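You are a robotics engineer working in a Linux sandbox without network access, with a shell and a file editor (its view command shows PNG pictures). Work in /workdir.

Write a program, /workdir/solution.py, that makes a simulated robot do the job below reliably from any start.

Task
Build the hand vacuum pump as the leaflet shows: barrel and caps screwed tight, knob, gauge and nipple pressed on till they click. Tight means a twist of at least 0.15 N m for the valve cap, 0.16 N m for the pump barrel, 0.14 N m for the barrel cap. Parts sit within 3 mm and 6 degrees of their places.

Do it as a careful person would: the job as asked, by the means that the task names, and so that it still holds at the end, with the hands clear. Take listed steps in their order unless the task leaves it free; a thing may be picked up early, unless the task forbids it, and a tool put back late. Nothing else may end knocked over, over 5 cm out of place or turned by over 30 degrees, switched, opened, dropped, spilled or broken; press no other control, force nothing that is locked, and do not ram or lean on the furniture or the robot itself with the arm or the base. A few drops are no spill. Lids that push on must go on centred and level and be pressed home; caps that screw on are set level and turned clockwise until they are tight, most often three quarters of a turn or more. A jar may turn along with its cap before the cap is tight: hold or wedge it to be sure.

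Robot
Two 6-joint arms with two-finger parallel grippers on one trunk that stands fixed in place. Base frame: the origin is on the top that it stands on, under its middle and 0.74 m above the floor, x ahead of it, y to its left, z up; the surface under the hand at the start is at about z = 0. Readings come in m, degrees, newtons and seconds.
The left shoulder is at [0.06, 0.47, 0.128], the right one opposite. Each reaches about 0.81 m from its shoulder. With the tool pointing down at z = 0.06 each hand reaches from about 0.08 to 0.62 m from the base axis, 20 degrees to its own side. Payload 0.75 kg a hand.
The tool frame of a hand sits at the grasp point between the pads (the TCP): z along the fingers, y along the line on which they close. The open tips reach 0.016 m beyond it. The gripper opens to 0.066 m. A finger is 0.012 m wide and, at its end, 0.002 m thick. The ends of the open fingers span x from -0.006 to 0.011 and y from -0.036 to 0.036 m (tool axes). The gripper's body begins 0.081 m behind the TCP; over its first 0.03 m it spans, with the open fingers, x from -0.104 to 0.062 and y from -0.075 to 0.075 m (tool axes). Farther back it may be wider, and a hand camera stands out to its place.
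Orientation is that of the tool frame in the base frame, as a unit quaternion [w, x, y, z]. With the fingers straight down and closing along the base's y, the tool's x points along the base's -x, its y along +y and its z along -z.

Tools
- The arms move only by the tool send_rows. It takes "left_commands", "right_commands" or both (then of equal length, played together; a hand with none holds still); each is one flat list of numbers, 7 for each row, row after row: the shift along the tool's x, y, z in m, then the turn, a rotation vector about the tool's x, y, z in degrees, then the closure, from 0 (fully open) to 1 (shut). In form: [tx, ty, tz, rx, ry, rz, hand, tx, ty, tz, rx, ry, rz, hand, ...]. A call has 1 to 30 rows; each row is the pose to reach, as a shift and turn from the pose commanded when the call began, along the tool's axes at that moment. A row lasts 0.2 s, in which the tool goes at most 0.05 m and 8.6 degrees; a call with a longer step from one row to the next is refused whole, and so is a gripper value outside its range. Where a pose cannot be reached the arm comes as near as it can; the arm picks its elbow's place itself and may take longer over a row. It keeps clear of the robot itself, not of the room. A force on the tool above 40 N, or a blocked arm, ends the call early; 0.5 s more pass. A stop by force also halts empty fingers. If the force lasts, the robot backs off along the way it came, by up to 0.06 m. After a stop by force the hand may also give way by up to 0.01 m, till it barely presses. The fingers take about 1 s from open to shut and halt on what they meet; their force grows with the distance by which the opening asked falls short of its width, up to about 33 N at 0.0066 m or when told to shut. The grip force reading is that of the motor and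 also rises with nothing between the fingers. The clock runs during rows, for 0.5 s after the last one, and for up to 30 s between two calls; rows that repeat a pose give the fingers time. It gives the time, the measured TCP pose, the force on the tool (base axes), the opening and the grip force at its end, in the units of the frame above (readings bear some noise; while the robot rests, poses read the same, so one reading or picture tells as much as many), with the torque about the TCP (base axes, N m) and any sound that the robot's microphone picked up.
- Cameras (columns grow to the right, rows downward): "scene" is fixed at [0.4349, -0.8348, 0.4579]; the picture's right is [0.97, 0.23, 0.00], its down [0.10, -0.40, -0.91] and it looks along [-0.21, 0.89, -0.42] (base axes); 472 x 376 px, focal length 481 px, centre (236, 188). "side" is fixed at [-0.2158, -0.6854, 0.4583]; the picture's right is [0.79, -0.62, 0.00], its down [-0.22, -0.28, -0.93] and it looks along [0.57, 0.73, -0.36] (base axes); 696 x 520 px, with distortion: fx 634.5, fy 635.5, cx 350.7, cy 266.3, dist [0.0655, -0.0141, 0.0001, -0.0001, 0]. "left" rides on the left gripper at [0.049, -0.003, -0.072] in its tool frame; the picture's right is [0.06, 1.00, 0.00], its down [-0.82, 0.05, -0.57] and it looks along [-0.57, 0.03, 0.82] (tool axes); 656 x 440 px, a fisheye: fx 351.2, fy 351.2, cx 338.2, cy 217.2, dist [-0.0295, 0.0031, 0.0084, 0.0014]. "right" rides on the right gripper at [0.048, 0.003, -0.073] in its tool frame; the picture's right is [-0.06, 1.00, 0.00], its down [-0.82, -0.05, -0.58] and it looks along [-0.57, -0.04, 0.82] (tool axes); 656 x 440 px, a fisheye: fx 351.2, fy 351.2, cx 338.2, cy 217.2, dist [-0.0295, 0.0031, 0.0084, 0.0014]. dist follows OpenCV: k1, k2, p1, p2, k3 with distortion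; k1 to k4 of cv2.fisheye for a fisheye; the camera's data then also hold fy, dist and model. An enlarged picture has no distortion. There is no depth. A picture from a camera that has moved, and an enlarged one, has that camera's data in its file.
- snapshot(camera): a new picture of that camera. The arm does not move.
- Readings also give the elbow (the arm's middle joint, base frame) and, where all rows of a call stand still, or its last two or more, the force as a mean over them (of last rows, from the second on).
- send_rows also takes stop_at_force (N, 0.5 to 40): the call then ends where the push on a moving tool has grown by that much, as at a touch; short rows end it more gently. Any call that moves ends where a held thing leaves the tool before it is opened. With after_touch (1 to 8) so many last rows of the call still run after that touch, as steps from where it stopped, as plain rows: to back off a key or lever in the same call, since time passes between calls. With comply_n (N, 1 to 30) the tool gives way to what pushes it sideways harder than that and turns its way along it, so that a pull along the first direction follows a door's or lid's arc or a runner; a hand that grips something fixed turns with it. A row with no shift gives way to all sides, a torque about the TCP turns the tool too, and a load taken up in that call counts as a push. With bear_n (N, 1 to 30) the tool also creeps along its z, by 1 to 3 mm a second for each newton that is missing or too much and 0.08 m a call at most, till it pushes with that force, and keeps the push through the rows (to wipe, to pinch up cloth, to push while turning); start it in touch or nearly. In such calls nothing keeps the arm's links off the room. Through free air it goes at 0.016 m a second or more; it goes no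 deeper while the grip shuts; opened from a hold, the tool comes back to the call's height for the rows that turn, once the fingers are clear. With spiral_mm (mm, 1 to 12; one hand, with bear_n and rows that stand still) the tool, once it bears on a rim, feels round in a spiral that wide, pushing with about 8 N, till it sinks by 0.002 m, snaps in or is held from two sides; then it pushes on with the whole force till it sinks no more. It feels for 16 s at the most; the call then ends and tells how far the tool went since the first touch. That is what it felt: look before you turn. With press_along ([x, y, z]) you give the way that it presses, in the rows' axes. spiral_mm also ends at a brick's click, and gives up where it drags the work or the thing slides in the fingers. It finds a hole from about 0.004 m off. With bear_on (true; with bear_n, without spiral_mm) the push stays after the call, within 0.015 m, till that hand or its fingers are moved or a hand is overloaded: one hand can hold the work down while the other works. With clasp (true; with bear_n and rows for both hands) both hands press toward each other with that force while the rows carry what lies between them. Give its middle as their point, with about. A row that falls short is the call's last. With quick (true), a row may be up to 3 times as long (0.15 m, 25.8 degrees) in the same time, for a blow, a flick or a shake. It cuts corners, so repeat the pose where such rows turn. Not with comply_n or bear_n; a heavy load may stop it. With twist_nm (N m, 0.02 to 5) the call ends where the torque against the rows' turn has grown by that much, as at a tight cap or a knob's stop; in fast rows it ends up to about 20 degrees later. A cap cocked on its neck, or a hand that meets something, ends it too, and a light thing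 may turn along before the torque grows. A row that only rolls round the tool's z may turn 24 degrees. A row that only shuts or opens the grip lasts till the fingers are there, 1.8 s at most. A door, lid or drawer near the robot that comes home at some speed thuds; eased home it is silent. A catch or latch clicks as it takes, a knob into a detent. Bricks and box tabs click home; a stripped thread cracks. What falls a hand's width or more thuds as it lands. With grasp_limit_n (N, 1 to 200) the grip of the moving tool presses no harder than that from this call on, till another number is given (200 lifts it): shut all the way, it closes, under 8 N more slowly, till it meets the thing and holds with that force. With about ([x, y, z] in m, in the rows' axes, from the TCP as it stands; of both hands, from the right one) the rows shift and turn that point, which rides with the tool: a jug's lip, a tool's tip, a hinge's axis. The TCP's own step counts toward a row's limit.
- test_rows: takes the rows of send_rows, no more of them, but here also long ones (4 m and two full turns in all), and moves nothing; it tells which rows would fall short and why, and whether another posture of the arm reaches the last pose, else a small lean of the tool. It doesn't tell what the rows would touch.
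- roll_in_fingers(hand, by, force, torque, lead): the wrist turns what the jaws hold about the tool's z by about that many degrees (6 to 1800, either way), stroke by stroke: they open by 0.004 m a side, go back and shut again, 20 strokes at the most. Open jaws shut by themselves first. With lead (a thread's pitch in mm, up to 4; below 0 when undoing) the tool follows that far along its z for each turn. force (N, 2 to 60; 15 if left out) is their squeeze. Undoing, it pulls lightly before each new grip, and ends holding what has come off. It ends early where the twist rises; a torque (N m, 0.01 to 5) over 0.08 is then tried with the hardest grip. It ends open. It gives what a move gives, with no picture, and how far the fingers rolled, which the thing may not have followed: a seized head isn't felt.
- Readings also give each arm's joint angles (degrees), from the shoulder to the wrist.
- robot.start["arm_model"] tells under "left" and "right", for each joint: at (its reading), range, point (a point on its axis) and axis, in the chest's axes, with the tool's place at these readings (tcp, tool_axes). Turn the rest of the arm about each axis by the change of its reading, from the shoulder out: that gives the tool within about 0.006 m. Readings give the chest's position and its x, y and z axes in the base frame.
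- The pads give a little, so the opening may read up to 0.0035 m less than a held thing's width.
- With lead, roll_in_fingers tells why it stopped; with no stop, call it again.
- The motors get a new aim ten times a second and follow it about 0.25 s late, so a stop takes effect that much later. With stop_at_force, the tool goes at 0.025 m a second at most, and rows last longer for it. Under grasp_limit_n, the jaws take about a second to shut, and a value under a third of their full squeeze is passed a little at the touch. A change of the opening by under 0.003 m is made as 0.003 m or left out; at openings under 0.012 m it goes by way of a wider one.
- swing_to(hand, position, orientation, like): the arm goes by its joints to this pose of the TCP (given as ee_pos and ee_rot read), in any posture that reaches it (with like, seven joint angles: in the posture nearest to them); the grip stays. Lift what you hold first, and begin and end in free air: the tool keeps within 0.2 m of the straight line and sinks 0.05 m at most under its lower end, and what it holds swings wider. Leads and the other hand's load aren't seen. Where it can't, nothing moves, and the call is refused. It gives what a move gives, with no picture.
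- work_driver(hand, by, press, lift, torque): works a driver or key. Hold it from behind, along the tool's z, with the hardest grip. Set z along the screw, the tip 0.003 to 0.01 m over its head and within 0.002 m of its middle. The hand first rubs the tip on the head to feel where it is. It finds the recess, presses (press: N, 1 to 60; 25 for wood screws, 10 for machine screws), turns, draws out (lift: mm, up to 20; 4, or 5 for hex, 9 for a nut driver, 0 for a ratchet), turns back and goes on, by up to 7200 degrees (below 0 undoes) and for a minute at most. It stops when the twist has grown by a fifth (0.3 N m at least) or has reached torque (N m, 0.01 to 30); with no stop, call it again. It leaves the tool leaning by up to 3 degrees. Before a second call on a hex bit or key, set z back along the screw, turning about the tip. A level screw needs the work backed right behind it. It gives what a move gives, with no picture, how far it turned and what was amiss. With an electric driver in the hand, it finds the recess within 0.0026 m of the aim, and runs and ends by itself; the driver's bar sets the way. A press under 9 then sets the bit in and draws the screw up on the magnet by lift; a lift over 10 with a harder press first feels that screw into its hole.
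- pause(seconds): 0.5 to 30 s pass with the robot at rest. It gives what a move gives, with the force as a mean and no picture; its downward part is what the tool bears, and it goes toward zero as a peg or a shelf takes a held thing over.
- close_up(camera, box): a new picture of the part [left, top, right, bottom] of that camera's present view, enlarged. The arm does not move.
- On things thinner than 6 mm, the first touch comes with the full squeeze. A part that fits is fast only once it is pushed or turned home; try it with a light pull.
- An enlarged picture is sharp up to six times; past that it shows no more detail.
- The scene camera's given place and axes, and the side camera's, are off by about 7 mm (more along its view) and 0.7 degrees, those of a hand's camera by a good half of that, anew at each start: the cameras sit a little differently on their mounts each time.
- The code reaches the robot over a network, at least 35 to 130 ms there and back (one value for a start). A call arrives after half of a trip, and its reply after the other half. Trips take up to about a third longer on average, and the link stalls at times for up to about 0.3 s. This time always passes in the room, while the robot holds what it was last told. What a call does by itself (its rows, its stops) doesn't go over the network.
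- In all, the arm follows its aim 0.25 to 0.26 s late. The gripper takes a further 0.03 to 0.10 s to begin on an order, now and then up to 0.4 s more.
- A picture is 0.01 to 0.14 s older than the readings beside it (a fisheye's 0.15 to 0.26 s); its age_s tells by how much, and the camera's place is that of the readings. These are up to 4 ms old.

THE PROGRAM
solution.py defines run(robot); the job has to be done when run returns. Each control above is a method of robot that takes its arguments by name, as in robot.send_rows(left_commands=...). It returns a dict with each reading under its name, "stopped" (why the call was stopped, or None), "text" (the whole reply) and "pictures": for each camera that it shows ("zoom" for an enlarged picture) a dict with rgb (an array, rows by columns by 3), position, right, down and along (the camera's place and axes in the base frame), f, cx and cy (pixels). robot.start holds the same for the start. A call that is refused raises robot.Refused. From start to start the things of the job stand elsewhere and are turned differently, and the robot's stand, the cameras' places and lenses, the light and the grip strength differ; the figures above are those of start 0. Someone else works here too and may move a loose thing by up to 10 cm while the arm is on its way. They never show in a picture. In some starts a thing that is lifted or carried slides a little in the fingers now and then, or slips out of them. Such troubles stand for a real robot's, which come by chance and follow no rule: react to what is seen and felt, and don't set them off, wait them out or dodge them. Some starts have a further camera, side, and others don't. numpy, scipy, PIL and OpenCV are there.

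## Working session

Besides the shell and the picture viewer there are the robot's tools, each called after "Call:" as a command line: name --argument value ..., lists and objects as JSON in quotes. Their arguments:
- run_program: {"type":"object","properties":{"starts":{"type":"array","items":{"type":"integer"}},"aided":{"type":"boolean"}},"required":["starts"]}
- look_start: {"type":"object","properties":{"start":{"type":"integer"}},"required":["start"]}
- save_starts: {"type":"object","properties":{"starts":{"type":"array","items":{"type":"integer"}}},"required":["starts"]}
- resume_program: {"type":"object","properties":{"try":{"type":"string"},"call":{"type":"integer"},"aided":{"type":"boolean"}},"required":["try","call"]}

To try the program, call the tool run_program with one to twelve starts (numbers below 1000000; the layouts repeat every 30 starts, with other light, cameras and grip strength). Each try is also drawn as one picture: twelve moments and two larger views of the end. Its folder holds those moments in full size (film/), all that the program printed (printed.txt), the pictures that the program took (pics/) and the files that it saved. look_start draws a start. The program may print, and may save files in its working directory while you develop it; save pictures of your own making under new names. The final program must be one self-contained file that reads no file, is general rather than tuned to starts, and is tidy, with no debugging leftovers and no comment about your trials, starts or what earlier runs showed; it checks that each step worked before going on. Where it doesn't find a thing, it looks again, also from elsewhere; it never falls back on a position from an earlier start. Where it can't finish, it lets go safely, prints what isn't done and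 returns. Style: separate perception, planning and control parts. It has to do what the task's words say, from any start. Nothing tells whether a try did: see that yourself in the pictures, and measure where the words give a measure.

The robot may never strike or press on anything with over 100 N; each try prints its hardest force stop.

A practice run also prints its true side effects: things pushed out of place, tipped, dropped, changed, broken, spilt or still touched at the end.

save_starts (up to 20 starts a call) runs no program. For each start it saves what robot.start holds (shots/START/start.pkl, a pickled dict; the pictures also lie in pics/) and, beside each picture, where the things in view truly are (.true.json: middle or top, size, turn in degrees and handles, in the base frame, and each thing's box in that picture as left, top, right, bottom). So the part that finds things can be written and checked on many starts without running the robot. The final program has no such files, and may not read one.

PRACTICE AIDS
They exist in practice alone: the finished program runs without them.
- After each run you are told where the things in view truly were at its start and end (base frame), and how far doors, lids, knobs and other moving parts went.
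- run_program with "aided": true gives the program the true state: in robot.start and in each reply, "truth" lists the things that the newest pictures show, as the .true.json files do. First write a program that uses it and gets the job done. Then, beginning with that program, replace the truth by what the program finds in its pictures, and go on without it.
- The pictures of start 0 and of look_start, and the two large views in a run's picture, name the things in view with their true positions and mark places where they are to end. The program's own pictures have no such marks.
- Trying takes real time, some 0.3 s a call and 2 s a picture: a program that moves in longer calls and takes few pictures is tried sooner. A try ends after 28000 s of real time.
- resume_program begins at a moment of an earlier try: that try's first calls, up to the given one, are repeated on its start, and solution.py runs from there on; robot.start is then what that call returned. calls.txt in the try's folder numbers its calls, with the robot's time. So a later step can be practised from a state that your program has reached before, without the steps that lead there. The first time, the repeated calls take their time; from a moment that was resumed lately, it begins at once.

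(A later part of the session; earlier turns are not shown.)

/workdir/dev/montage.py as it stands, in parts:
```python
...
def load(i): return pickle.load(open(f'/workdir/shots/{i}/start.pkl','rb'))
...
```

View /workdir/dev/img/a.png

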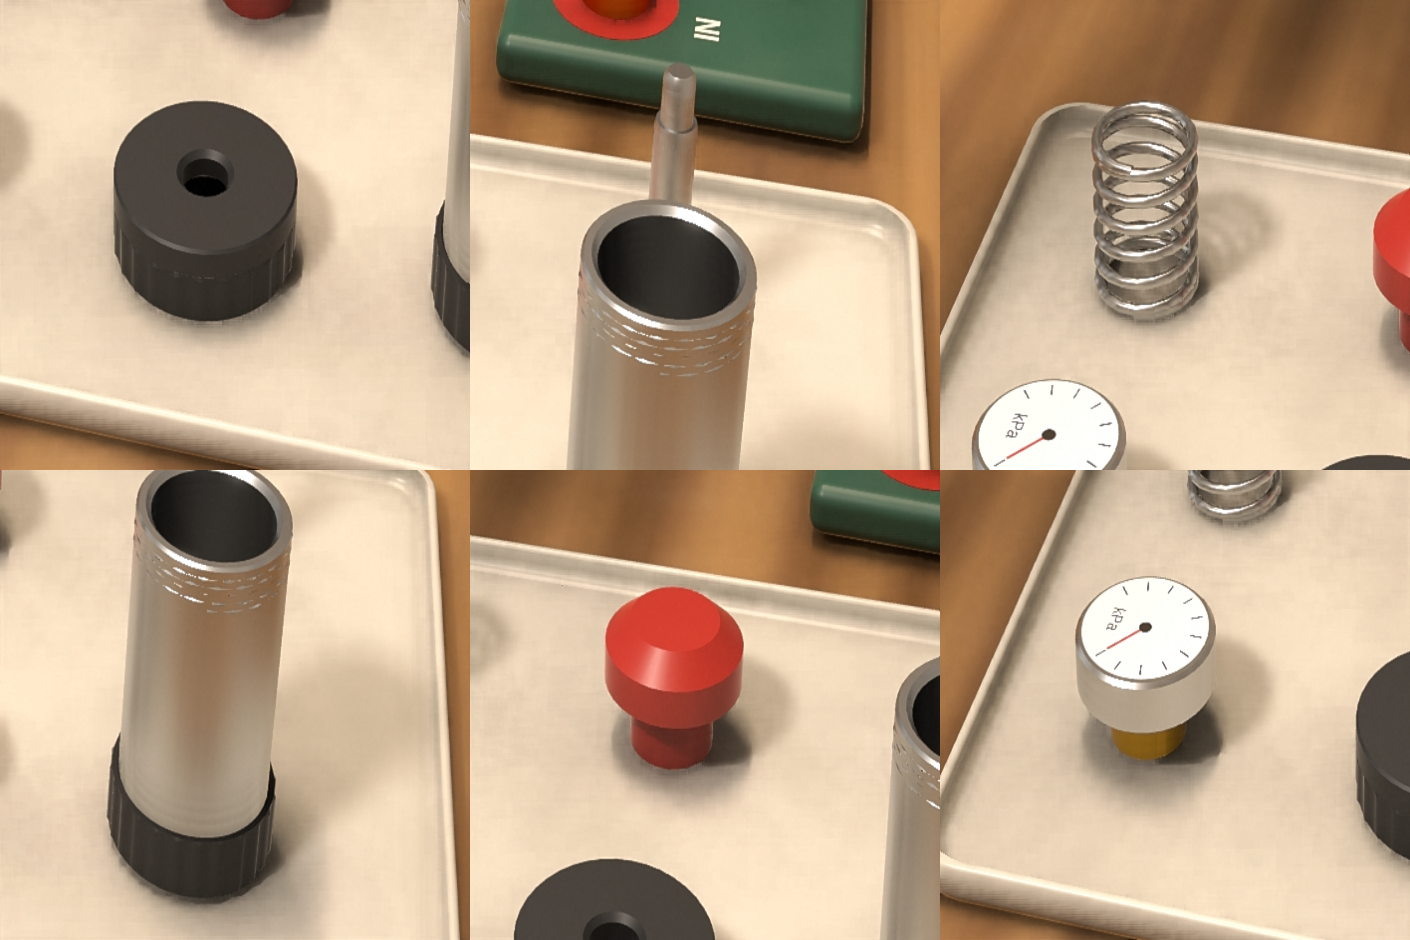

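View /workdir/dev/img/b.png

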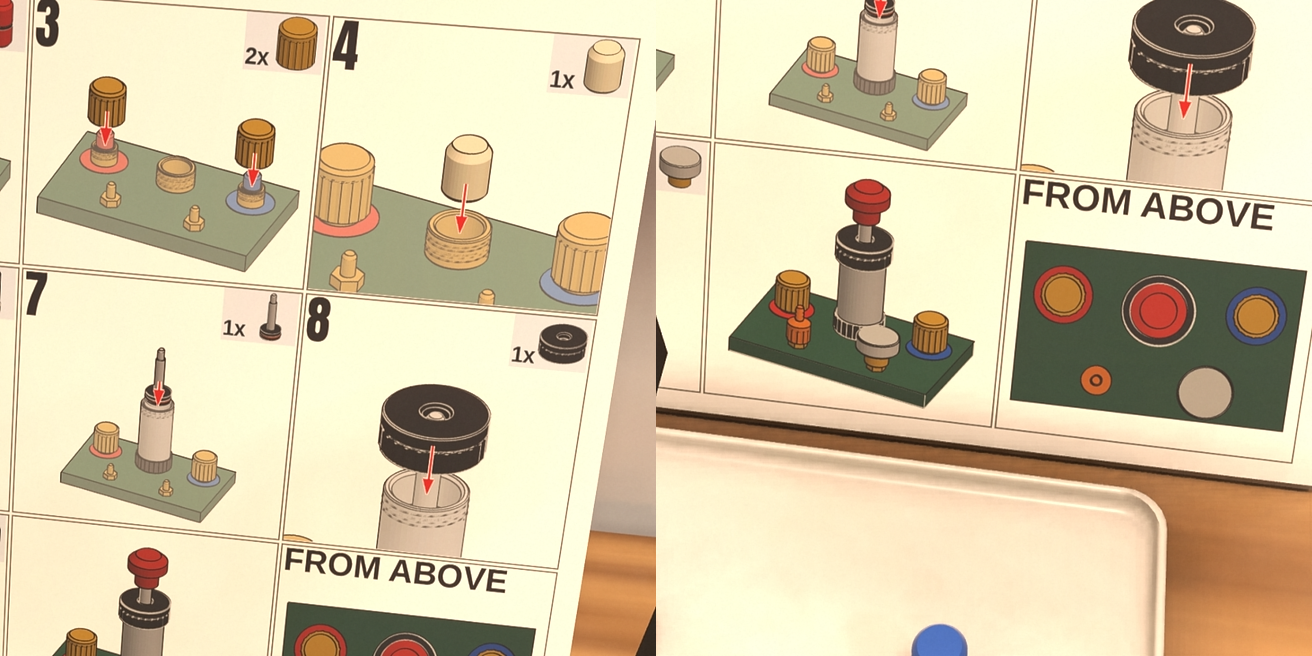

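```bash
cd /workdir; cat > dev/exp_base.py <<'E'
import numpy as np, cv2, pickle, time, traceback
from scipy.spatial.transform import Rotation as Rot
DOWN=np.diag([-1.,1,-1])
def quat2R(q): return Rot.from_quat([q[1],q[2],q[3],q[0]]).as_matrix()
def rv(v): return Rot.from_rotvec(v).as_matrix()
def lg(R): return Rot.from_matrix(R).as_rotvec()
def ori(yaw=0,pitch=0,roll=0):
    return rv([0,0,np.radians(yaw)])@rv([0,np.radians(-pitch),0])@rv([np.radians(roll),0,0])@DOWN
class Log:
    def __init__(s,robot):
        s.r=robot; s.start=robot.start; s.Refused=robot.Refused; s.log=[('start',{},s.strip(robot.start),None)]; s.last=robot.start; s.tag=None
    def strip(s,r):
        o={k:v for k,v in r.items() if k!='pictures'}
        o['pictures']={c:{k:v for k,v in p.items() if k!='rgb'} for c,p in r.get('pictures',{}).items()}
        return o
    def __getattr__(s,n):
        f=getattr(s.r,n)
        def g(**k):
            t=time.time(); r=f(**k); o=s.strip(r); o['real']=time.time()-t; s.log.append((n,k,o,s.tag))
            if 'left_ee_pos' in r: s.last=r
            return r
        return g
    def dump(s): pickle.dump(s.log,open('log.pkl','wb'))
class A:
    def __init__(s,robot,side):
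        s.r=robot; s.s=side; s.p,s.R=s.read(); s.g=0.
    def read(s): return np.array(s.r.last[s.s+'_ee_pos']),quat2R(s.r.last[s.s+'_ee_rot'])
    def go(s,p=None,R=None,g=None,step=0.03,hold=1,**k):
        p=s.p if p is None else np.array(p,float); R=s.R if R is None else R
        if g is not None: s.g=g
        d=s.R.T@(p-s.p); w=np.degrees(lg(s.R.T@R))
        n=int(max(1,np.ceil(np.linalg.norm(d)/step),np.ceil(np.linalg.norm(w)/8)))
        rows=[[*(d*f),*(w*f),s.g] for f in list(np.arange(1,n+1)/n)+[1]*hold][:30]
        r=s.r.send_rows(**{s.s+'_commands':[float(x) for row in rows for x in row]},**k)
        s.p,s.R=p,R; s.r.log[-1][2]['cmd']=(s.s,p.copy(),R.copy())
        return r
def run(robot):
    L=Log(robot)
    try: main(L)
    finally: L.dump()
E
cat > dev/e1.py <<'E'
def main(r):
    a=A(r,'right'); l=A(r,'left')
    F=np.array([0.344,-0.006,0])
    r.tag='steps'
    x=a.go([0.30,-0.05,0.12],ori(0)); print(x['text'],list(x['pictures']))
    for ax in range(3):
        for sg,n in((1,8),(-1,12)):
            for i in range(n):
                a.go(a.p+np.eye(3)[ax]*sg*0.001,hold=0)
    r.pause(seconds=2)
    r.tag='views'
    for p,o in [((-0.02,0,0.2),(0,0,0)),((-0.02,0,0.12),(0,0,0)),((0,0,0.12),(45,0,0)),((0,-0.02,0.12),(90,0,0)),((0,-0.02,0.08),(90,0,0)),((0,-0.03,0.08),(90,25,0)),((0,-0.03,0.1),(90,-20,0)),((0,0.0,0.12),(135,0,0)),((0,0.0,0.12),(180,0,0)),((0,0,0.12),(90,0,0)),((0,0.0,0.12),(-30,0,0)),((0,0.0,0.12),(-90,0,0)),((0,0.0,0.07),(-90,0,0)),((-0.07,0.01,0.07),(0,0,0)),((-0.07,0.01,0.07),(0,30,0)),((-0.05,0.0,0.12),(0,-25,0)),((-0.05,0.0,0.15),(0,0,20)),((-0.05,0.0,0.15),(0,0,-20))]:
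        a.go(F+p,ori(*o),hold=2); r.snapshot(camera='right')
    r.tag='fingers'
    a.go([0.3,-0.22,0.2],ori(0))
    for g in (0,0.3,0.6,0.8,1):
        a.go(g=g,hold=2); r.snapshot(camera='right')
E
cat dev/exp_base.py dev/e1.py > solution.py
```

```text
(no output)
```

Call:
run_program --starts '[10]'

```text
start 10: the program ran to its end; ended at 100 s after 109 calls; force stops 0; side effects: none; picture: runs/005_start10/film.png
truly, at the start (base frame, m): pump foot middle [0.344, -0.006, 0.018], turned -7.0 degrees; air filter middle [0.267, 0.214, 0.017], turned -91.0 degrees; inlet valve middle [0.355, 0.213, 0.017], turned -91.0 degrees; outlet valve middle [0.443, 0.212, 0.017], turned -91.0 degrees; piston spring middle [0.27, -0.182, 0.025], turned -90.0 degrees; piston middle [0.446, -0.182, 0.041], turned -90.0 degrees; valve cap middle [0.326, 0.462, 0.015], turned -173.0 degrees; valve cap middle [0.356, 0.309, 0.019], turned -91.0 degrees; pump barrel middle [0.446, -0.278, 0.049], turned -90.0 degrees; barrel cap middle [0.358, -0.278, 0.014], turned -90.0 degrees; pump knob middle [0.358, -0.182, 0.021], turned -90.0 degrees; vacuum gauge middle [0.27, -0.278, 0.019], turned -90.0 degrees; hose nipple middle [0.444, 0.308, 0.021], turned -91.0 degrees; pump barrel tray middle [0.37, -0.23, 0.006], turned -90.0 degrees; pump valve tray middle [0.368, 0.261, 0.006], turned -91.0 degrees; hand pump leaflet middle [0.627, 0.31, 0.133], turned -90.0 degrees
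truly, at the end (base frame, m): pump foot middle [0.344, -0.006, 0.018], turned -7.0 degrees; air filter middle [0.267, 0.214, 0.017], turned -91.0 degrees; inlet valve middle [0.355, 0.213, 0.017], turned -91.0 degrees; outlet valve middle [0.443, 0.212, 0.017], turned -91.0 degrees; piston spring middle [0.27, -0.182, 0.025], turned -90.0 degrees; piston middle [0.446, -0.182, 0.041], turned -90.0 degrees; valve cap middle [0.326, 0.462, 0.015], turned -173.0 degrees; valve cap middle [0.356, 0.309, 0.019], turned -91.0 degrees; pump barrel middle [0.446, -0.278, 0.049], turned -90.0 degrees; barrel cap middle [0.358, -0.278, 0.014], turned -90.0 degrees; pump knob middle [0.358, -0.182, 0.021], turned -90.0 degrees; vacuum gauge middle [0.27, -0.278, 0.019], turned -90.0 degrees; hose nipple middle [0.444, 0.308, 0.021], turned -91.0 degrees; pump barrel tray middle [0.37, -0.23, 0.006], turned -90.0 degrees; pump valve tray middle [0.368, 0.261, 0.006], turned -91.0 degrees; dishcloth middle [0.322, -0.571, 0.018], its own corners [[0.313, -0.483, 0.003], [0.255, -0.606, 0.001], [0.365, -0.666, 0.001], [0.408, -0.457, 0.001]], 29% lying open
time_s: 1.6
left_ee_pos: [0.3078, 0.2845, 0.3286]
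left_ee_rot: [-0.007, 0.0, 1.0, 0.005]
left_force: [1.7, -1.5, 2.3]
left_torque: [0.07, 0.04, 0.08]
left_gripper_width: 0.066
left_grasp_force: 0.2
left_joint angles: [36.8, -5.8, 0.0, 77.2, 0.1, 109.6, 36.7]
left_elbow: [0.0831, 0.4531, 0.433]
right_ee_pos: [0.3048, -0.0503, 0.1126]
right_ee_rot: [-0.002, -0.001, 1.0, -0.004]
right_force: [7.8, 13.1, 1.3]
right_torque: [-0.1, 0.04, 0.08]
right_gripper_width: 0.066
right_grasp_force: 0.1
right_joint angles: [59.8, 27.8, 0.0, 72.4, 0.0, 80.4, 59.6]
right_elbow: [0.157, -0.3031, 0.3658]
right joints allow a turn about the tool's z of: [110.0, -230.0]
chest position: [0.0001, 0.0, 0.1278]
chest axes: [[1.0, 0.0, 0.0], [0.0, 1.0, 0.0], [0.0, 0.0, 1.0]] []
```

```bash
cd /workdir; cat > dev/a1.py <<'E'
import sys; sys.path.insert(0,'dev')
from exp_base import *
L=pickle.load(open('runs/005_start10/log.pkl','rb'))
np.set_printoptions(precision=1,suppress=True,linewidth=200)
for i,(n,k,r,tag) in enumerate(L):
    if 'cmd' in r and tag=='steps' and (i%2==1):
        s,p,R=r['cmd']
        print(i,r['time_s'],(p-[0.3,-0.05,0.12])*1000,(np.array(r['right_ee_pos'])-[0.3,-0.05,0.12])*1000,np.degrees(lg(quat2R(r['right_ee_rot'])@R.T)),r['right_force'],r['right_joint angles'],round(r['real'],2))
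print([round(r['real'],1) for n,k,r,t in L if n=='snapshot'])
print([(r['right_gripper_width'],r['right_grasp_force']) for n,k,r,t in L if t=='fingers' and n=='send_rows'])
import glob
fs=sorted(glob.glob('runs/005_start10/pics/*right.png'))[1:]
print(len(fs))
ims=[cv2.resize(cv2.imread(f),(480,322),interpolation=cv2.INTER_AREA) for f in fs]
ims+= [ims[0]*0]*(24-len(ims))
cv2.imwrite('dev/img/a.png',np.vstack([np.hstack(ims[r*4:r*4+4]) for r in range(6)]))
E
python3 dev/a1.py
```

```text
1 1.6 [0. 0. 0.] [ 4.8 -0.3 -7.4] [-0.5  0.2  0.1] [7.8, 13.1, 1.3] [59.8, 27.8, 0.0, 72.4, 0.0, 80.4, 59.6] 0.83
3 3.1 [2. 0. 0.] [ 4.6 -0.4 -7.3] [-0.6  0.2  0.1] [6.3, 7.4, -1.8] [59.8, 27.8, 0.0, 72.4, 0.0, 80.4, 59.7] 0.38
5 4.6 [4. 0. 0.] [ 4.2 -0.9 -7. ] [-0.7  0.2  0.1] [4.1, 8.6, -0.6] [59.8, 27.8, 0.0, 72.4, 0.0, 80.6, 59.7] 0.39
7 6.1 [6. 0. 0.] [ 4.2 -1.6 -6.5] [-0.9  0.5  0.1] [-2.2, -4.0, -5.4] [59.8, 27.8, 0.0, 72.3, 0.0, 80.9, 59.7] 0.46
9 7.6 [8. 0. 0.] [ 4.9 -0.9 -4.9] [-0.7  0.3  0.3] [-4.5, -5.6, -4.8] [59.7, 27.7, 0.0, 72.0, 0.0, 81.0, 59.4] 0.4
11 9.1 [6. 0. 0.] [ 5.2 -0.9 -4.5] [-0.6  0.3  0.2] [1.8, 3.5, -2.1] [59.7, 27.7, 0.0, 72.0, 0.0, 81.0, 59.4] 0.43
13 10.6 [4. 0. 0.] [ 5.2 -0.9 -4.4] [-0.6  0.3  0.2] [4.4, 7.9, -0.2] [59.7, 27.7, 0.0, 72.0, 0.0, 80.9, 59.4] 0.4
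15 12.1 [2. 0. 0.] [ 4.6 -1.2 -5.6] [-0.6  0.2  0. ] [9.2, 13.5, 1.1] [59.7, 27.6, 0.0, 72.4, 0.0, 80.6, 59.6] 0.41
17 13.8 [0. 0. 0.] [ 3.4 -1.1 -5.1] [-0.6  0.2  0. ] [9.2, 13.4, 1.0] [59.9, 27.4, 0.0, 72.6, 0.0, 80.5, 59.8] 0.41
19 15.2 [-2.  0.  0.] [ 1.3 -0.5 -5.6] [-0.6  0.2  0. ] [8.4, 14.0, 0.7] [60.1, 27.3, 0.0, 72.9, 0.0, 80.4, 60.1] 0.41
21 16.8 [-4.  0.  0.] [-0.3 -0.7 -4.4] [-0.6  0.2  0. ] [7.9, 13.3, 1.0] [60.3, 27.0, 0.0, 73.1, 0.0, 80.4, 60.3] 0.5
23 18.2 [-4.  2.  0.] [-2.   0.6 -4.4] [-0.5  0.1  0. ] [4.5, 5.5, -0.6] [60.5, 27.0, 0.0, 73.1, 0.0, 80.3, 60.5] 0.39
25 19.8 [-4.  4.  0.] [-3.1  0.7 -3.9] [-0.6  0.2 -0.1] [-0.5, -4.5, -3.2] [60.6, 27.0, 0.0, 73.1, 0.0, 80.4, 60.6] 0.39
27 21.3 [-4.  6.  0.] [-2.9  2.5  0.1] [-0.2  0.1 -0.1] [-5.0, -10.7, -3.8] [60.7, 27.0, 0.0, 72.3, 0.0, 81.0, 60.7] 0.41
29 22.9 [-4.  8.  0.] [-3.3  4.5  1.6] [ 0.  -0.1  0. ] [-4.7, -8.5, -1.0] [60.9, 27.1, 0.0, 71.9, 0.0, 81.1, 60.9] 0.4
31 24.4 [-4.  6.  0.] [-3.3  4.7  1.7] [ 0.  -0.1  0. ] [-2.6, -6.1, 0.1] [60.9, 27.1, 0.0, 71.8, 0.0, 81.1, 60.9] 0.39
33 25.9 [-4.  4.  0.] [-3.6  4.2 -0.7] [ 0.  -0.1  0. ] [5.4, 9.5, 2.3] [60.9, 27.1, 0.0, 72.3, 0.0, 80.6, 60.9] 0.41
35 27.4 [-4.  2.  0.] [-4.5  2.6 -4.2] [-0.3  0.1  0. ] [7.0, 12.4, 1.7] [60.9, 27.1, 0.0, 73.0, 0.0, 80.2, 60.9] 0.54
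37 28.9 [-4.  0.  0.] [-5.3  1.1 -5.3] [-0.5  0.2  0. ] [6.7, 14.8, 0.3] [60.9, 26.9, 0.0, 73.5, 0.0, 80.1, 60.8] 0.4
39 30.4 [-4. -2.  0.] [-6.1 -0.8 -4.6] [-0.5  0.2  0.1] [6.6, 13.2, 0.4] [60.9, 26.4, 0.0, 74.1, 0.0, 80.0, 60.7] 0.41
41 31.9 [-4. -4.  0.] [-6.7 -2.2 -4.5] [-0.5  0.2  0.2] [6.9, 14.3, 1.1] [60.9, 26.1, 0.0, 74.7, 0.0, 79.7, 60.6] 0.4
43 33.4 [-4. -4.  2.] [-6.9 -3.2 -4.4] [-0.7  0.3  0.2] [0.7, 3.1, -4.0] [60.8, 26.1, 0.0, 74.7, 0.0, 80.0, 60.6] 0.41
45 34.9 [-4. -4.  4.] [-7.2 -4.2 -4. ] [-0.9  0.3  0.2] [0.6, 2.7, -5.0] [60.8, 26.1, 0.0, 74.6, 0.0, 80.3, 60.6] 0.4
47 36.4 [-4. -4.  6.] [-7.4 -4.5 -3.5] [-1.   0.5  0.2] [-0.4, 2.5, -4.4] [60.8, 26.0, 0.0, 74.6, 0.0, 80.5, 60.5] 0.4
49 37.9 [-4. -4.  8.] [-7.4 -5.3 -1.8] [-1.3  0.6  0.2] [-1.2, -0.4, -5.4] [60.7, 26.0, 0.0, 74.3, 0.0, 81.1, 60.5] 0.49
51 39.5 [-4. -4.  6.] [-6.9 -4.3 -1.2] [-0.9  0.5  0.2] [2.3, 6.7, -2.1] [60.7, 25.9, 0.0, 74.3, 0.0, 80.8, 60.5] 0.41
53 41.0 [-4. -4.  4.] [-6.3 -3.5 -1.1] [-0.6  0.3  0.2] [3.7, 8.1, -0.5] [60.7, 25.9, 0.0, 74.3, 0.0, 80.5, 60.5] 0.42
55 42.5 [-4. -4.  2.] [-5.7 -2.8 -1.3] [-0.3  0.1  0.2] [6.5, 12.0, 1.6] [60.7, 25.9, 0.0, 74.4, 0.0, 80.1, 60.5] 0.43
57 44.0 [-4. -4.  0.] [-5.6 -2.7 -2.4] [-0.1  0.   0.2] [5.0, 10.6, 1.7] [60.7, 25.9, 0.0, 74.6, 0.0, 79.7, 60.5] 0.41
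59 45.5 [-4. -4. -2.] [-5.3 -2.3 -3.2] [-0.1  0.   0.2] [6.0, 9.7, 1.6] [60.7, 25.8, 0.0, 74.8, 0.0, 79.4, 60.5] 0.4
61 47.0 [-4. -4. -4.] [-5.2 -2.3 -3.2] [ 0.  -0.1  0.1] [1.7, 3.2, 1.1] [60.7, 25.8, 0.0, 74.9, 0.0, 79.3, 60.5] 0.42
[1.0, 0.7, 0.7, 0.6, 0.6, 0.6, 0.6, 0.7, 0.7, 0.6, 0.7, 0.8, 0.6, 0.6, 0.6, 0.7, 0.6, 0.6, 0.7, 0.7, 0.7, 0.7, 0.7]
[(0.066, 0.0), (0.066, 0.1), (0.0459, 0.1), (0.0261, 0.1), (0.0129, 0.0), (0.0, 26.0)]
23
```

View /workdir/dev/img/a.png

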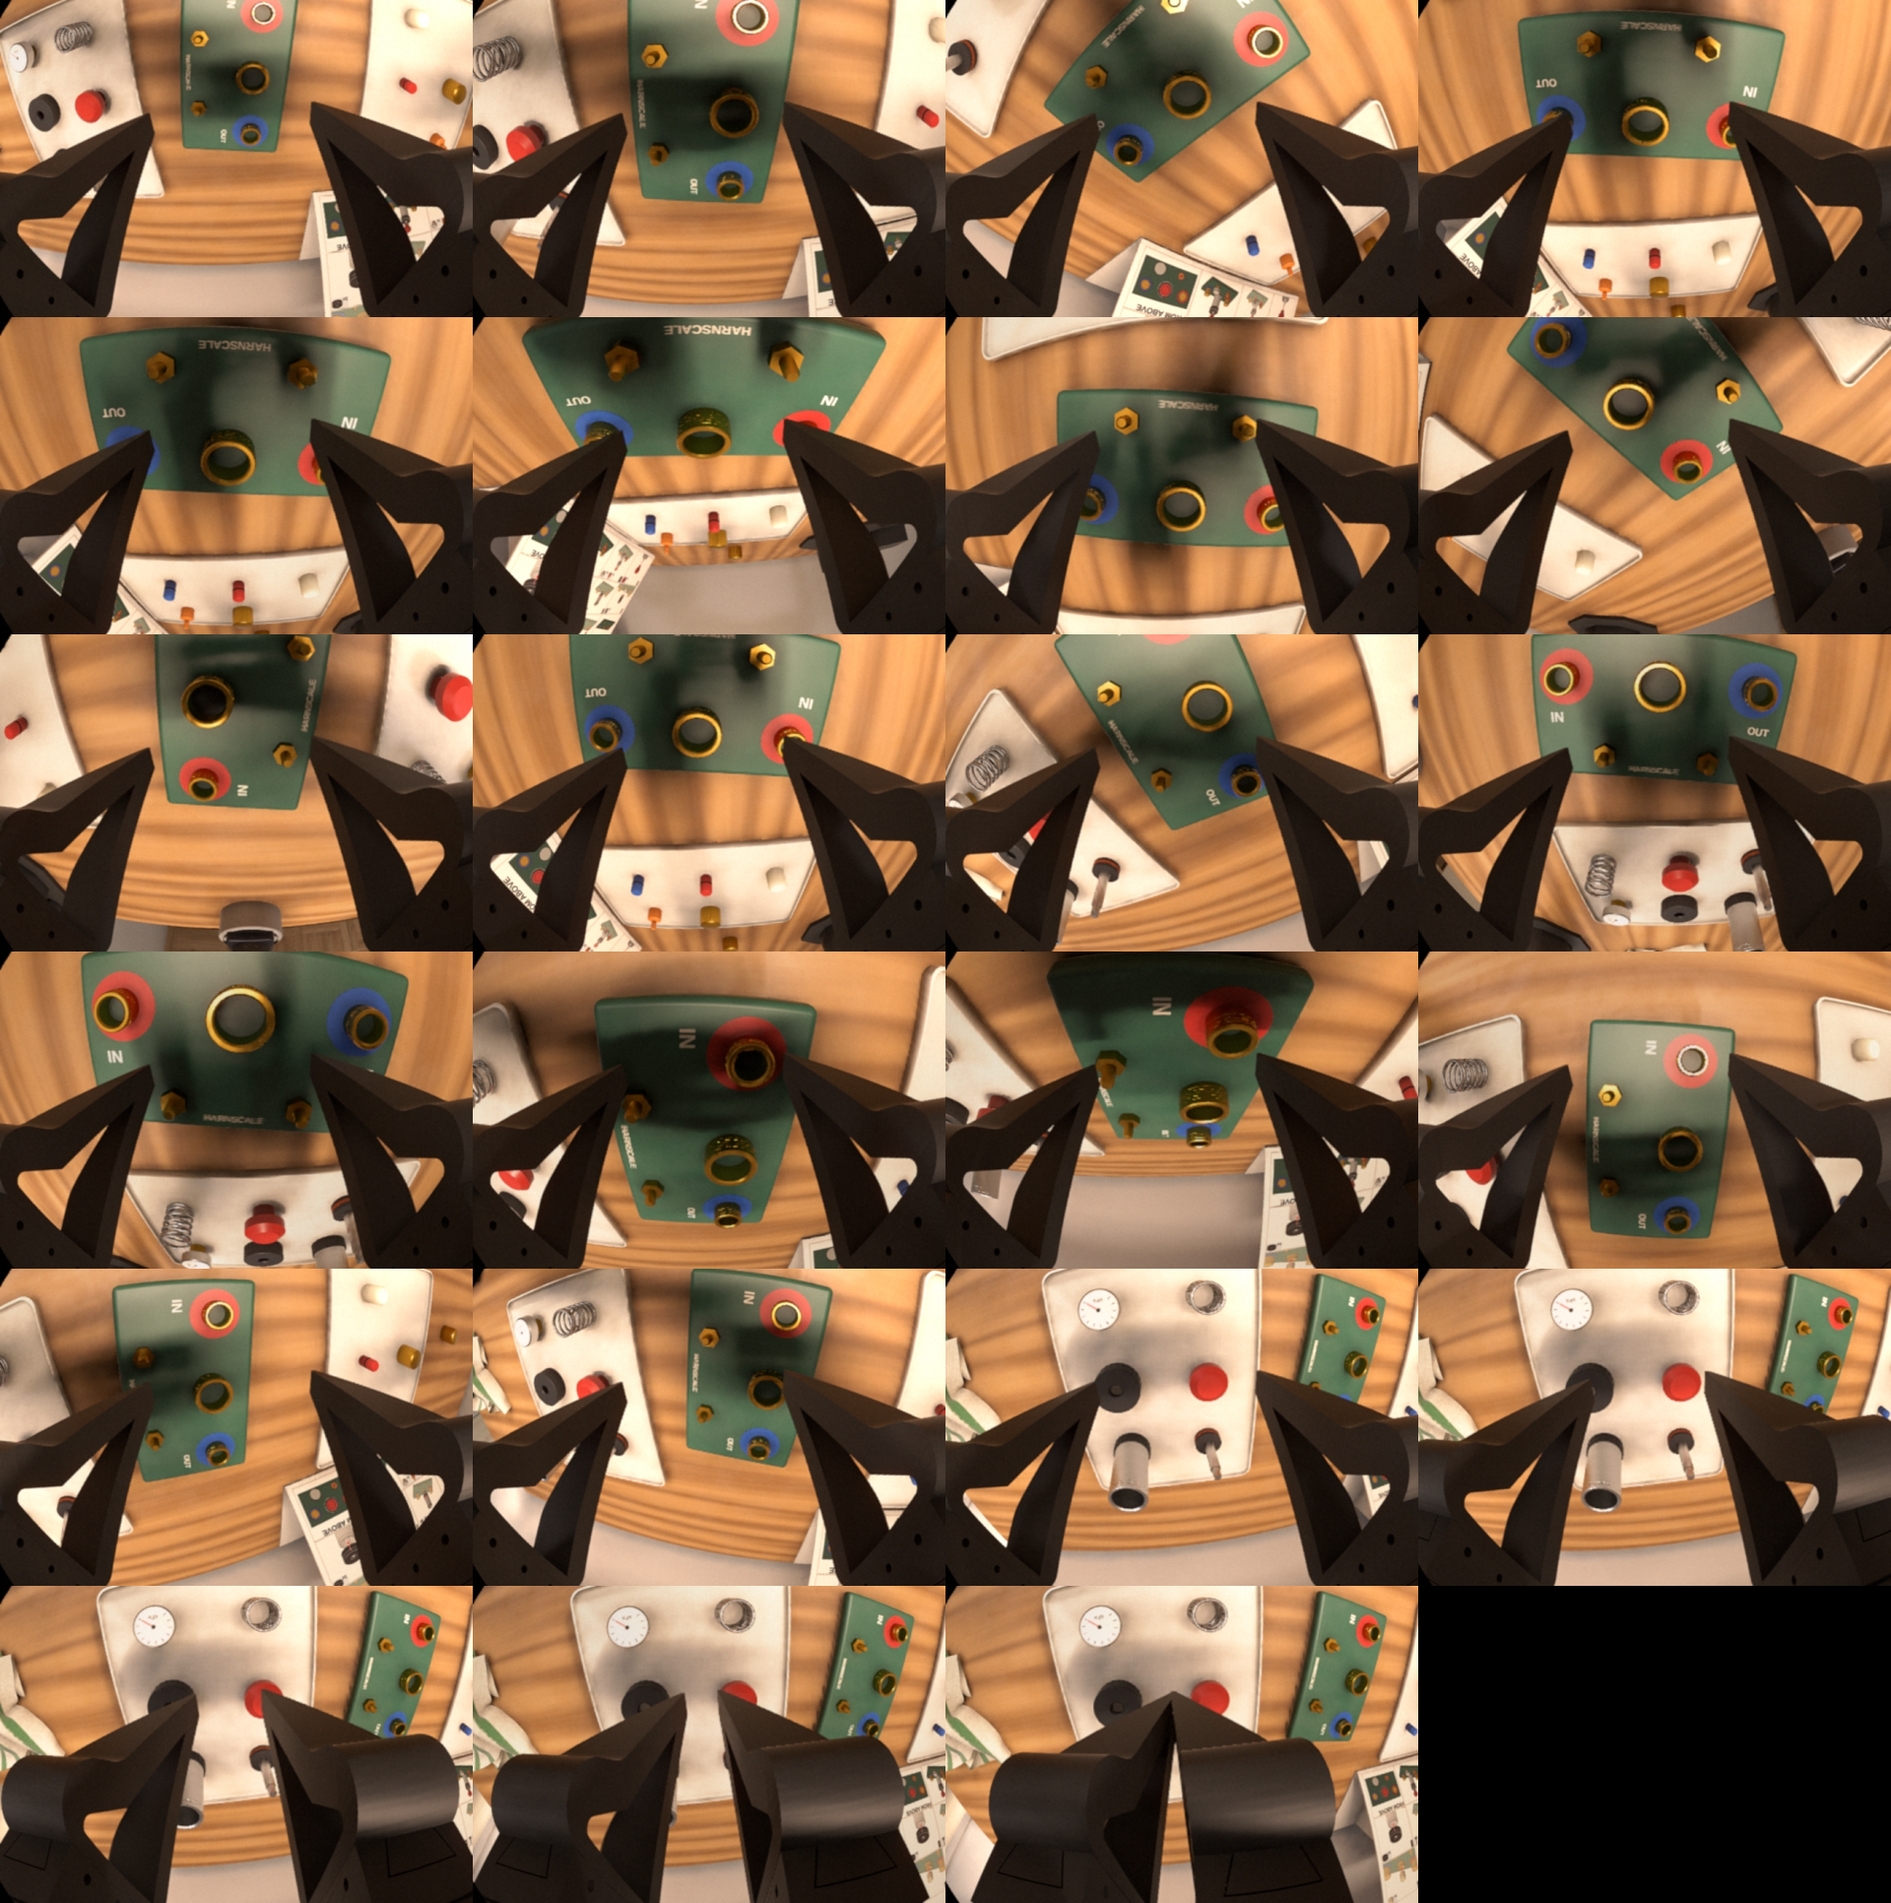

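```bash
cd /workdir; cat > dev/kin.py <<'E'
import numpy as np
from scipy.spatial.transform import Rotation as Rot
def rv(v): return Rot.from_rotvec(v).as_matrix()
def lg(R): return Rot.from_matrix(R).as_rotvec()
J6=[0,1,3,4,5,6]
class Kin:
    def __init__(s,start,side):
        m=start['arm_model'][side]; c=np.array(start['chest position'])
        s.at=np.radians(m['at'])[J6]; s.pt=np.array(m['point'])[J6]+c; ax=np.array(m['axis'])[J6]; s.ax=ax/np.linalg.norm(ax,axis=1)[:,None]
        s.tcp=np.array(m['tcp'])+c; U,_,V=np.linalg.svd(np.array(m['tool_axes']).T); s.R0=U@V
    def fk(s,q):
        R=np.eye(3); t=np.zeros(3); A=[];P=[]
        for i in range(6):
            A.append(R@s.ax[i]); P.append(R@s.pt[i]+t)
            Q=rv(s.ax[i]*(q[i]-s.at[i])); t=t+R@(s.pt[i]-Q@s.pt[i]); R=R@Q
        p=R@s.tcp+t; A=np.array(A);P=np.array(P)
        return p,R@s.R0,np.vstack([np.cross(A,p-P).T,A.T]),A,P
    def ik(s,p,R,q):
        q=q.copy()
        for i in range(20):
            pp,RR,J,_,_=s.fk(q); e=np.r_[p-pp,lg(R@RR.T)]
            q+=np.linalg.solve(J,e)
            if abs(e).max()<1e-8: break
        return q
E
cat > dev/a2.py <<'E'
import sys; sys.path.insert(0,'dev')
from exp_base import *; from kin import *
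L=pickle.load(open('runs/005_start10/log.pkl','rb'))
np.set_printoptions(precision=2,suppress=True,linewidth=200,floatmode='fixed',sign=' ')
K=Kin(L[0][2],'right')
qp=None
for i,(n,k,r,tag) in enumerate(L):
    if 'cmd' in r:
        s,p,R=r['cmd']
        qm=np.radians(r['right_joint angles'])[J6]
        pm,Rm=np.array(r['right_ee_pos']),quat2R(r['right_ee_rot'])
        qc=K.ik(p,R,qm); qq=K.ik(pm,Rm,qm); J=K.fk(qm)[2]
        tau=J.T@np.r_[r['right_force'],r['right_torque']]
        if qp is not None and (tag!='steps' or i<42): print(i,'dq',np.degrees(qq-qp),'c-m',np.degrees(qc-qq),'tau',tau, (K.fk(qm)[0]-pm)*1000 if tag!='steps' else '')
        qp=qq
E
python3 dev/a2.py
```

```text
2 dq [-0.00 -0.00  0.00 -0.00  0.00 -0.00] c-m [ 0.39 -0.99  0.19  0.03  0.29  0.50] tau [-0.40  0.22 -2.97 -0.22 -2.56 -0.06] 
3 dq [ 0.04  0.03 -0.07 -0.06  0.14  0.05] c-m [ 0.25 -0.92  0.09  0.09  0.22  0.35] tau [-0.73  0.62 -2.00 -0.40 -2.02 -0.11] 
4 dq [ 0.03 -0.04  0.03 -0.06  0.11  0.04] c-m [ 0.12 -0.77 -0.11  0.15  0.17  0.21] tau [-0.15  0.94 -1.28 -0.15 -1.56 -0.10] 
5 dq [ 0.00 -0.03  0.03  0.00 -0.00  0.00] c-m [ 0.01 -0.63 -0.32  0.15  0.24  0.10] tau [ 0.40  0.24 -2.13  0.05 -1.81 -0.02] 
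6 dq [-0.06  0.03 -0.07  0.14  0.25 -0.08] c-m [-0.03 -0.56 -0.43  0.01  0.06  0.08] tau [-0.15  2.37  2.40 -0.05  0.70  0.04] 
7 dq [-0.02  0.05 -0.16 -0.06  0.21 -0.01] c-m [-0.12 -0.50 -0.44  0.07 -0.08 -0.01] tau [-0.15  2.56  2.60 -0.06  0.77  0.10] 
8 dq [-0.03 -0.08  0.05  0.06 -0.07 -0.16] c-m [-0.18 -0.32 -0.66  0.01  0.06  0.04] tau [ 0.19  2.61  2.97  0.08  1.07  0.06] 
9 dq [-0.00  0.03 -0.29 -0.04  0.10 -0.11] c-m [-0.28 -0.24 -0.55  0.05  0.03  0.05] tau [ 0.44  2.29  3.05  0.19  1.28  0.07] 
10 dq [-0.04 -0.06  0.06  0.06 -0.10  0.06] c-m [-0.14 -0.29 -0.43 -0.01  0.06  0.09] tau [ 0.06  0.71 -0.18  0.04 -0.49  0.04] 
11 dq [-0.01  0.00 -0.04 -0.00  0.04 -0.01] c-m [-0.03 -0.40 -0.21 -0.01 -0.05  0.20] tau [ 0.09  0.99 -0.35  0.03 -0.77  0.01] 
12 dq [ 0.01  0.02 -0.03  0.00  0.01  0.01] c-m [ 0.07 -0.53 -0.01 -0.01 -0.13  0.30] tau [-0.40 -0.20 -2.36 -0.18 -1.77 -0.02] 
13 dq [-0.01 -0.02  0.02 -0.00  0.01 -0.01] c-m [ 0.18 -0.61  0.15 -0.01 -0.21  0.41] tau [ 0.14  0.13 -2.06  0.04 -1.66 -0.05] 
14 dq [ 0.05 -0.08  0.40 -0.04 -0.48  0.06] c-m [ 0.23 -0.64 -0.07  0.03  0.20  0.45] tau [-0.25 -0.23 -3.77 -0.17 -2.89 -0.08] 
15 dq [ 0.03 -0.04  0.03 -0.06  0.11  0.27] c-m [ 0.30 -0.71  0.07  0.09  0.02  0.28] tau [-0.46 -0.65 -4.33 -0.29 -3.15 -0.09] 
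16 dq [ 0.01 -0.01  0.00  0.00  0.01  0.01] c-m [ 0.39 -0.80  0.24  0.09 -0.05  0.38] tau [-0.38 -0.45 -3.98 -0.26 -3.00 -0.11] 
17 dq [ 0.12 -0.11  0.11  0.00  0.00  0.12] c-m [ 0.38 -0.79  0.30  0.09 -0.13  0.36] tau [-0.51 -0.61 -4.29 -0.25 -3.15 -0.09] 
18 dq [ 0.07 -0.03  0.03  0.00 -0.00  0.07] c-m [ 0.41 -0.86  0.44  0.09 -0.19  0.39] tau [-0.62 -0.20 -3.44 -0.32 -2.63 -0.09] 
19 dq [ 0.18 -0.06  0.22  0.00 -0.16  0.18] c-m [ 0.33 -0.90  0.39  0.09 -0.10  0.32] tau [-0.04 -0.42 -4.19 -0.09 -3.12 -0.11] 
20 dq [ 0.13 -0.05 -0.03  0.00  0.08  0.13] c-m [ 0.31 -0.95  0.59  0.09 -0.25  0.30] tau [-0.50 -0.32 -2.64 -0.25 -2.09 -0.08] 
21 dq [ 0.03 -0.19  0.20  0.00 -0.01  0.03] c-m [ 0.39 -0.86  0.55  0.09 -0.30  0.37] tau [-0.05 -0.59 -4.12 -0.07 -3.01 -0.08] 
22 dq [ 0.10 -0.08  0.11 -0.04 -0.19  0.22] c-m [ 0.35 -0.60  0.15  0.13 -0.00  0.21] tau [-0.07 -0.84 -3.67 -0.07 -2.48 -0.10] 
23 dq [ 0.17  0.03 -0.02  0.00 -0.00  0.06] c-m [ 0.24 -0.44 -0.13  0.13  0.12  0.21] tau [-0.51  0.18 -1.61 -0.27 -1.42 -0.07] 
24 dq [ 0.03 -0.03  0.04  0.00 -0.00  0.15] c-m [ 0.26 -0.22 -0.47  0.13  0.24  0.13] tau [-0.53  1.00  0.11 -0.27 -0.47 -0.12] 
25 dq [ 0.07  0.04 -0.13  0.05  0.26  0.06] c-m [ 0.25 -0.08 -0.63  0.08  0.10  0.12] tau [-0.79  1.46  1.86 -0.33  0.69 -0.07] 
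26 dq [ 0.02 -0.01 -0.18  0.00  0.19  0.02] c-m [ 0.29  0.12 -0.76  0.08  0.03  0.16] tau [-0.23  1.92  3.52 -0.11  1.83 -0.11] 
27 dq [ 0.03 -0.04 -0.51  0.07  0.20  0.02] c-m [ 0.31  0.35 -0.55  0.01 -0.05  0.19] tau [-0.32  1.78  3.89 -0.17  2.20 -0.11] 
28 dq [ 0.07 -0.01 -0.32 -0.09  0.01  0.08] c-m [ 0.30  0.54 -0.54  0.10  0.06  0.17] tau [-0.28  1.07  3.72 -0.15  2.44 -0.10] 
29 dq [ 0.12  0.05 -0.05 -0.00 -0.00  0.01] c-m [ 0.23  0.67 -0.80  0.10  0.18  0.21] tau [ 0.05  0.62  2.76  0.00  2.01 -0.06] 
30 dq [ 0.01  0.02 -0.03 -0.00  0.01  0.01] c-m [ 0.17  0.47 -0.46  0.10  0.05  0.15] tau [-0.05  0.67  2.98 -0.06  2.17 -0.07] 
31 dq [ 0.01  0.02 -0.04  0.00  0.03  0.01] c-m [ 0.11  0.27 -0.11  0.10 -0.10  0.09] tau [-0.27  0.13  1.74 -0.18  1.46 -0.07] 
32 dq [-0.01 -0.04  0.05  0.01 -0.26 -0.01] c-m [ 0.06  0.12  0.15  0.09  0.04  0.05] tau [-0.19 -1.13 -2.32 -0.02 -1.26  0.06] 
33 dq [ 0.01 -0.00  0.49 -0.01 -0.23  0.02] c-m [-0.01 -0.06 -0.04  0.10  0.15 -0.03] tau [-0.03 -1.09 -3.28  0.02 -2.06 -0.02] 
34 dq [-0.01  0.03  0.32  0.05 -0.19 -0.02] c-m [-0.06 -0.28 -0.05  0.06  0.23 -0.07] tau [-0.12 -1.25 -3.81 -0.05 -2.42 -0.02] 
35 dq [-0.00  0.01  0.29 -0.01 -0.05  0.00] c-m [-0.11 -0.47 -0.04  0.07  0.16 -0.13] tau [-0.12 -0.87 -3.96  0.03 -2.71  0.08] 
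36 dq [-0.00 -0.13  0.28 -0.00 -0.16 -0.00] c-m [-0.17 -0.53 -0.03  0.07  0.20 -0.18] tau [ 0.04 -0.45 -4.13  0.08 -3.08  0.08] 
37 dq [-0.02 -0.07  0.26  0.04 -0.03 -0.03] c-m [-0.21 -0.64  0.01  0.02  0.11 -0.21] tau [ 0.53 -0.23 -4.07  0.27 -3.10  0.12] 
38 dq [-0.01 -0.06  0.13 -0.00 -0.08 -0.12] c-m [-0.26 -0.76  0.17  0.02  0.08 -0.15] tau [-0.05 -0.03 -3.81  0.01 -2.99  0.10] 
39 dq [-0.02 -0.40  0.47 -0.00 -0.08 -0.02] c-m [-0.30 -0.55 -0.00  0.02  0.04 -0.19] tau [ 0.22 -0.28 -3.77  0.13 -2.85  0.09] 
40 dq [-0.00 -0.19  0.29 -0.00 -0.10 -0.12] c-m [-0.35 -0.54 -0.00  0.02  0.03 -0.13] tau [ 0.39 -0.58 -4.21  0.22 -3.01  0.10] 
41 dq [-0.01 -0.13  0.21 -0.00 -0.08 -0.01] c-m [-0.40 -0.59  0.08  0.02 -0.00 -0.17] tau [ 0.31 -0.62 -4.27  0.21 -3.06  0.13] 
63 dq [ -0.09  17.04 -46.24   0.10  29.25   0.03] c-m [-0.25  0.46 -0.27 -0.00 -0.20 -0.25] tau [ 0.21  2.54  4.36  0.10  4.10  0.04] [ 0.26 -0.09 -0.05]
65 dq [  0.05  -3.61  23.82  -0.04 -19.44  -0.08] c-m [-0.30 -0.57 -0.11  0.04 -0.08 -0.18] tau [ 0.34 -1.47 -5.22  0.09 -4.30  0.01] [ 0.63 -0.06 -0.04]
67 dq [ -1.71   1.85  -4.93  -0.06   2.24 -46.77] c-m [-0.42  0.65 -0.70  0.07  0.14 -0.24] tau [ 0.13  0.78  2.08  0.12  1.81  0.12] [ 0.44  0.10  0.28]
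69 dq [ -1.27  -3.79   8.47  -0.12  -4.21 -46.24] c-m [-0.28 -0.51 -0.33  0.15  0.45 -0.12] tau [ 0.09 -1.51 -4.98 -0.03 -3.89  0.11] [ 0.08  0.16 -0.61]
71 dq [-0.01 -0.01  5.71  0.06 -7.00 -0.16] c-m [-0.27  0.55 -0.20  0.09  0.58  0.04] tau [ 0.21 -1.59 -2.28  0.02 -1.18  0.02] [ 0.00 -0.20 -0.26]
73 dq [ -6.36 -12.84  27.71  20.65 -31.56 -17.51] c-m [-0.39 -0.86  0.17  0.13  0.29 -0.15] tau [-0.29  0.21 -3.13  0.28 -2.07  0.05] [ 0.05  0.04 -0.52]
75 dq [  8.97  30.84 -62.41 -31.17  66.36  17.80] c-m [ 0.25 -0.69  1.81  0.00 -1.09  0.04] tau [-1.16  2.23  4.03 -0.04  3.99  0.03] [-0.14  0.22  0.20]
77 dq [ -1.49 -12.68  19.81  10.37 -23.68 -43.84] c-m [-0.26 -0.90  0.06  0.22  0.17 -0.28] tau [ 0.12 -1.61 -5.31  0.06 -4.63  0.15] [ 0.10 -0.11 -0.02]
79 dq [ -0.07  -0.30   0.47   0.12  -0.26 -44.98] c-m [-0.19 -0.61 -0.38  0.10  0.38 -0.31] tau [ 0.55  0.01 -1.99  0.19 -2.05  0.07] [ 0.45 -0.28 -0.18]
81 dq [-0.04 -0.14 -0.14  0.13  0.32 89.20] c-m [-0.15 -0.43 -0.30 -0.02  0.15  0.50] tau [ 0.37  0.14 -0.90  0.13 -0.98 -0.10] [ 0.40  0.07  0.24]
83 dq [  0.02  -0.01  -0.41   0.14   0.30 120.11] c-m [-0.19 -0.43  0.10 -0.09 -0.18  0.37] tau [ 0.53  1.77  2.80  0.10  1.96 -0.11] [ 0.09  0.22  0.13]
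85 dq [-0.04  0.02  0.06 -0.31 -0.46 59.87] c-m [-0.15 -0.47  0.09  0.20  0.22  0.51] tau [ 0.06 -0.99 -3.46  0.01 -3.09 -0.13] [-0.15 -0.01 -0.42]
87 dq [-0.00 -0.09  8.05  0.20 -8.60 -0.00] c-m [-0.15  0.40  0.20 -0.01 -0.12  0.50] tau [ 0.13 -0.97 -0.75 -0.11 -0.24 -0.06] [ 0.22 -0.08 -0.58]
89 dq [  6.75  -4.71  10.65  -0.18  -4.99 -82.10] c-m [ 0.27 -0.72  0.04  0.19  0.26 -0.23] tau [-0.61 -0.56 -4.20 -0.12 -3.33  0.09] [ 0.51  0.05 -0.42]
91 dq [ 10.83  -4.99  14.22 -32.48 -12.83  23.39] c-m [ 0.21 -0.73 -0.04  0.22  0.18  0.22] tau [ 1.31  0.38 -3.42 -0.30 -2.77  0.00] [ 0.42 -0.33 -0.25]
93 dq [-20.51  15.67 -41.57  53.67  42.34 -29.68] c-m [-0.20  0.13  0.36  0.36 -0.12 -0.25] tau [ 1.27  2.61  4.66 -0.40  3.86 -0.01] [ 0.35 -0.33 -0.49]
95 dq [  3.33 -26.40  40.14  -9.71 -43.40  -4.02] c-m [ 0.33 -0.52 -0.09 -0.09  0.07  0.31] tau [-0.83 -0.19 -3.82  0.02 -2.77 -0.01] [-0.25 -0.08 -0.35]
97 dq [  6.53  32.78 -61.15 -19.08  57.84   7.04] c-m [  -553.93   8742.21 -17259.35  -3575.04   6622.27   6285.06] tau [-0.50 -1.20 -0.38 -0.15  0.38  0.03] [-0.15  0.06 -0.22]
99 dq [-21.47 -58.73  86.48  11.16 -43.63 -19.50] c-m [ 2.05  2.13 -5.67 -3.37  6.38  3.02] tau [ 0.23 -0.19 -3.19  0.19 -1.92  0.05] [ 0.14 -0.10 -0.53]
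100 dq [ 0.02 -0.02  0.05 -0.00 -0.02  0.02] c-m [ 2.02  2.16 -5.72 -3.37  6.40  3.00] tau [ 0.17 -0.09 -3.09  0.20 -1.89  0.07] [ 0.27 -0.17  0.16]
102 dq [-0.00 -0.21  0.38  0.01 -0.33 -0.02] c-m [ 2.03  2.37 -6.10 -3.37  6.73  3.02] tau [ 0.01 -0.41 -3.03  0.27 -1.70  0.07] [ 0.15 -0.29 -0.03]
104 dq [-0.10 -0.02  0.03  0.01  0.00 -0.10] c-m [ 2.12  2.39 -6.12 -3.38  6.73  3.12] tau [-0.33  0.02 -2.46 -0.05 -1.55 -0.04] [ 0.28 -0.21 -0.03]
106 dq [-0.02 -0.00 -0.02 -0.00  0.19 -0.02] c-m [ 2.15  2.40 -6.10 -3.38  6.54  3.13] tau [ 0.35  0.71 -0.24  0.11 -0.65 -0.06] [ 0.07 -0.19 -0.16]
108 dq [ 0.02 -0.00  0.00 -0.08 -0.08  0.04] c-m [ 2.12  2.40 -6.10 -3.29  6.62  3.10] tau [ 0.26  0.21 -1.78  0.22 -1.21 -0.09] [ 0.28  0.19 -0.13]
```

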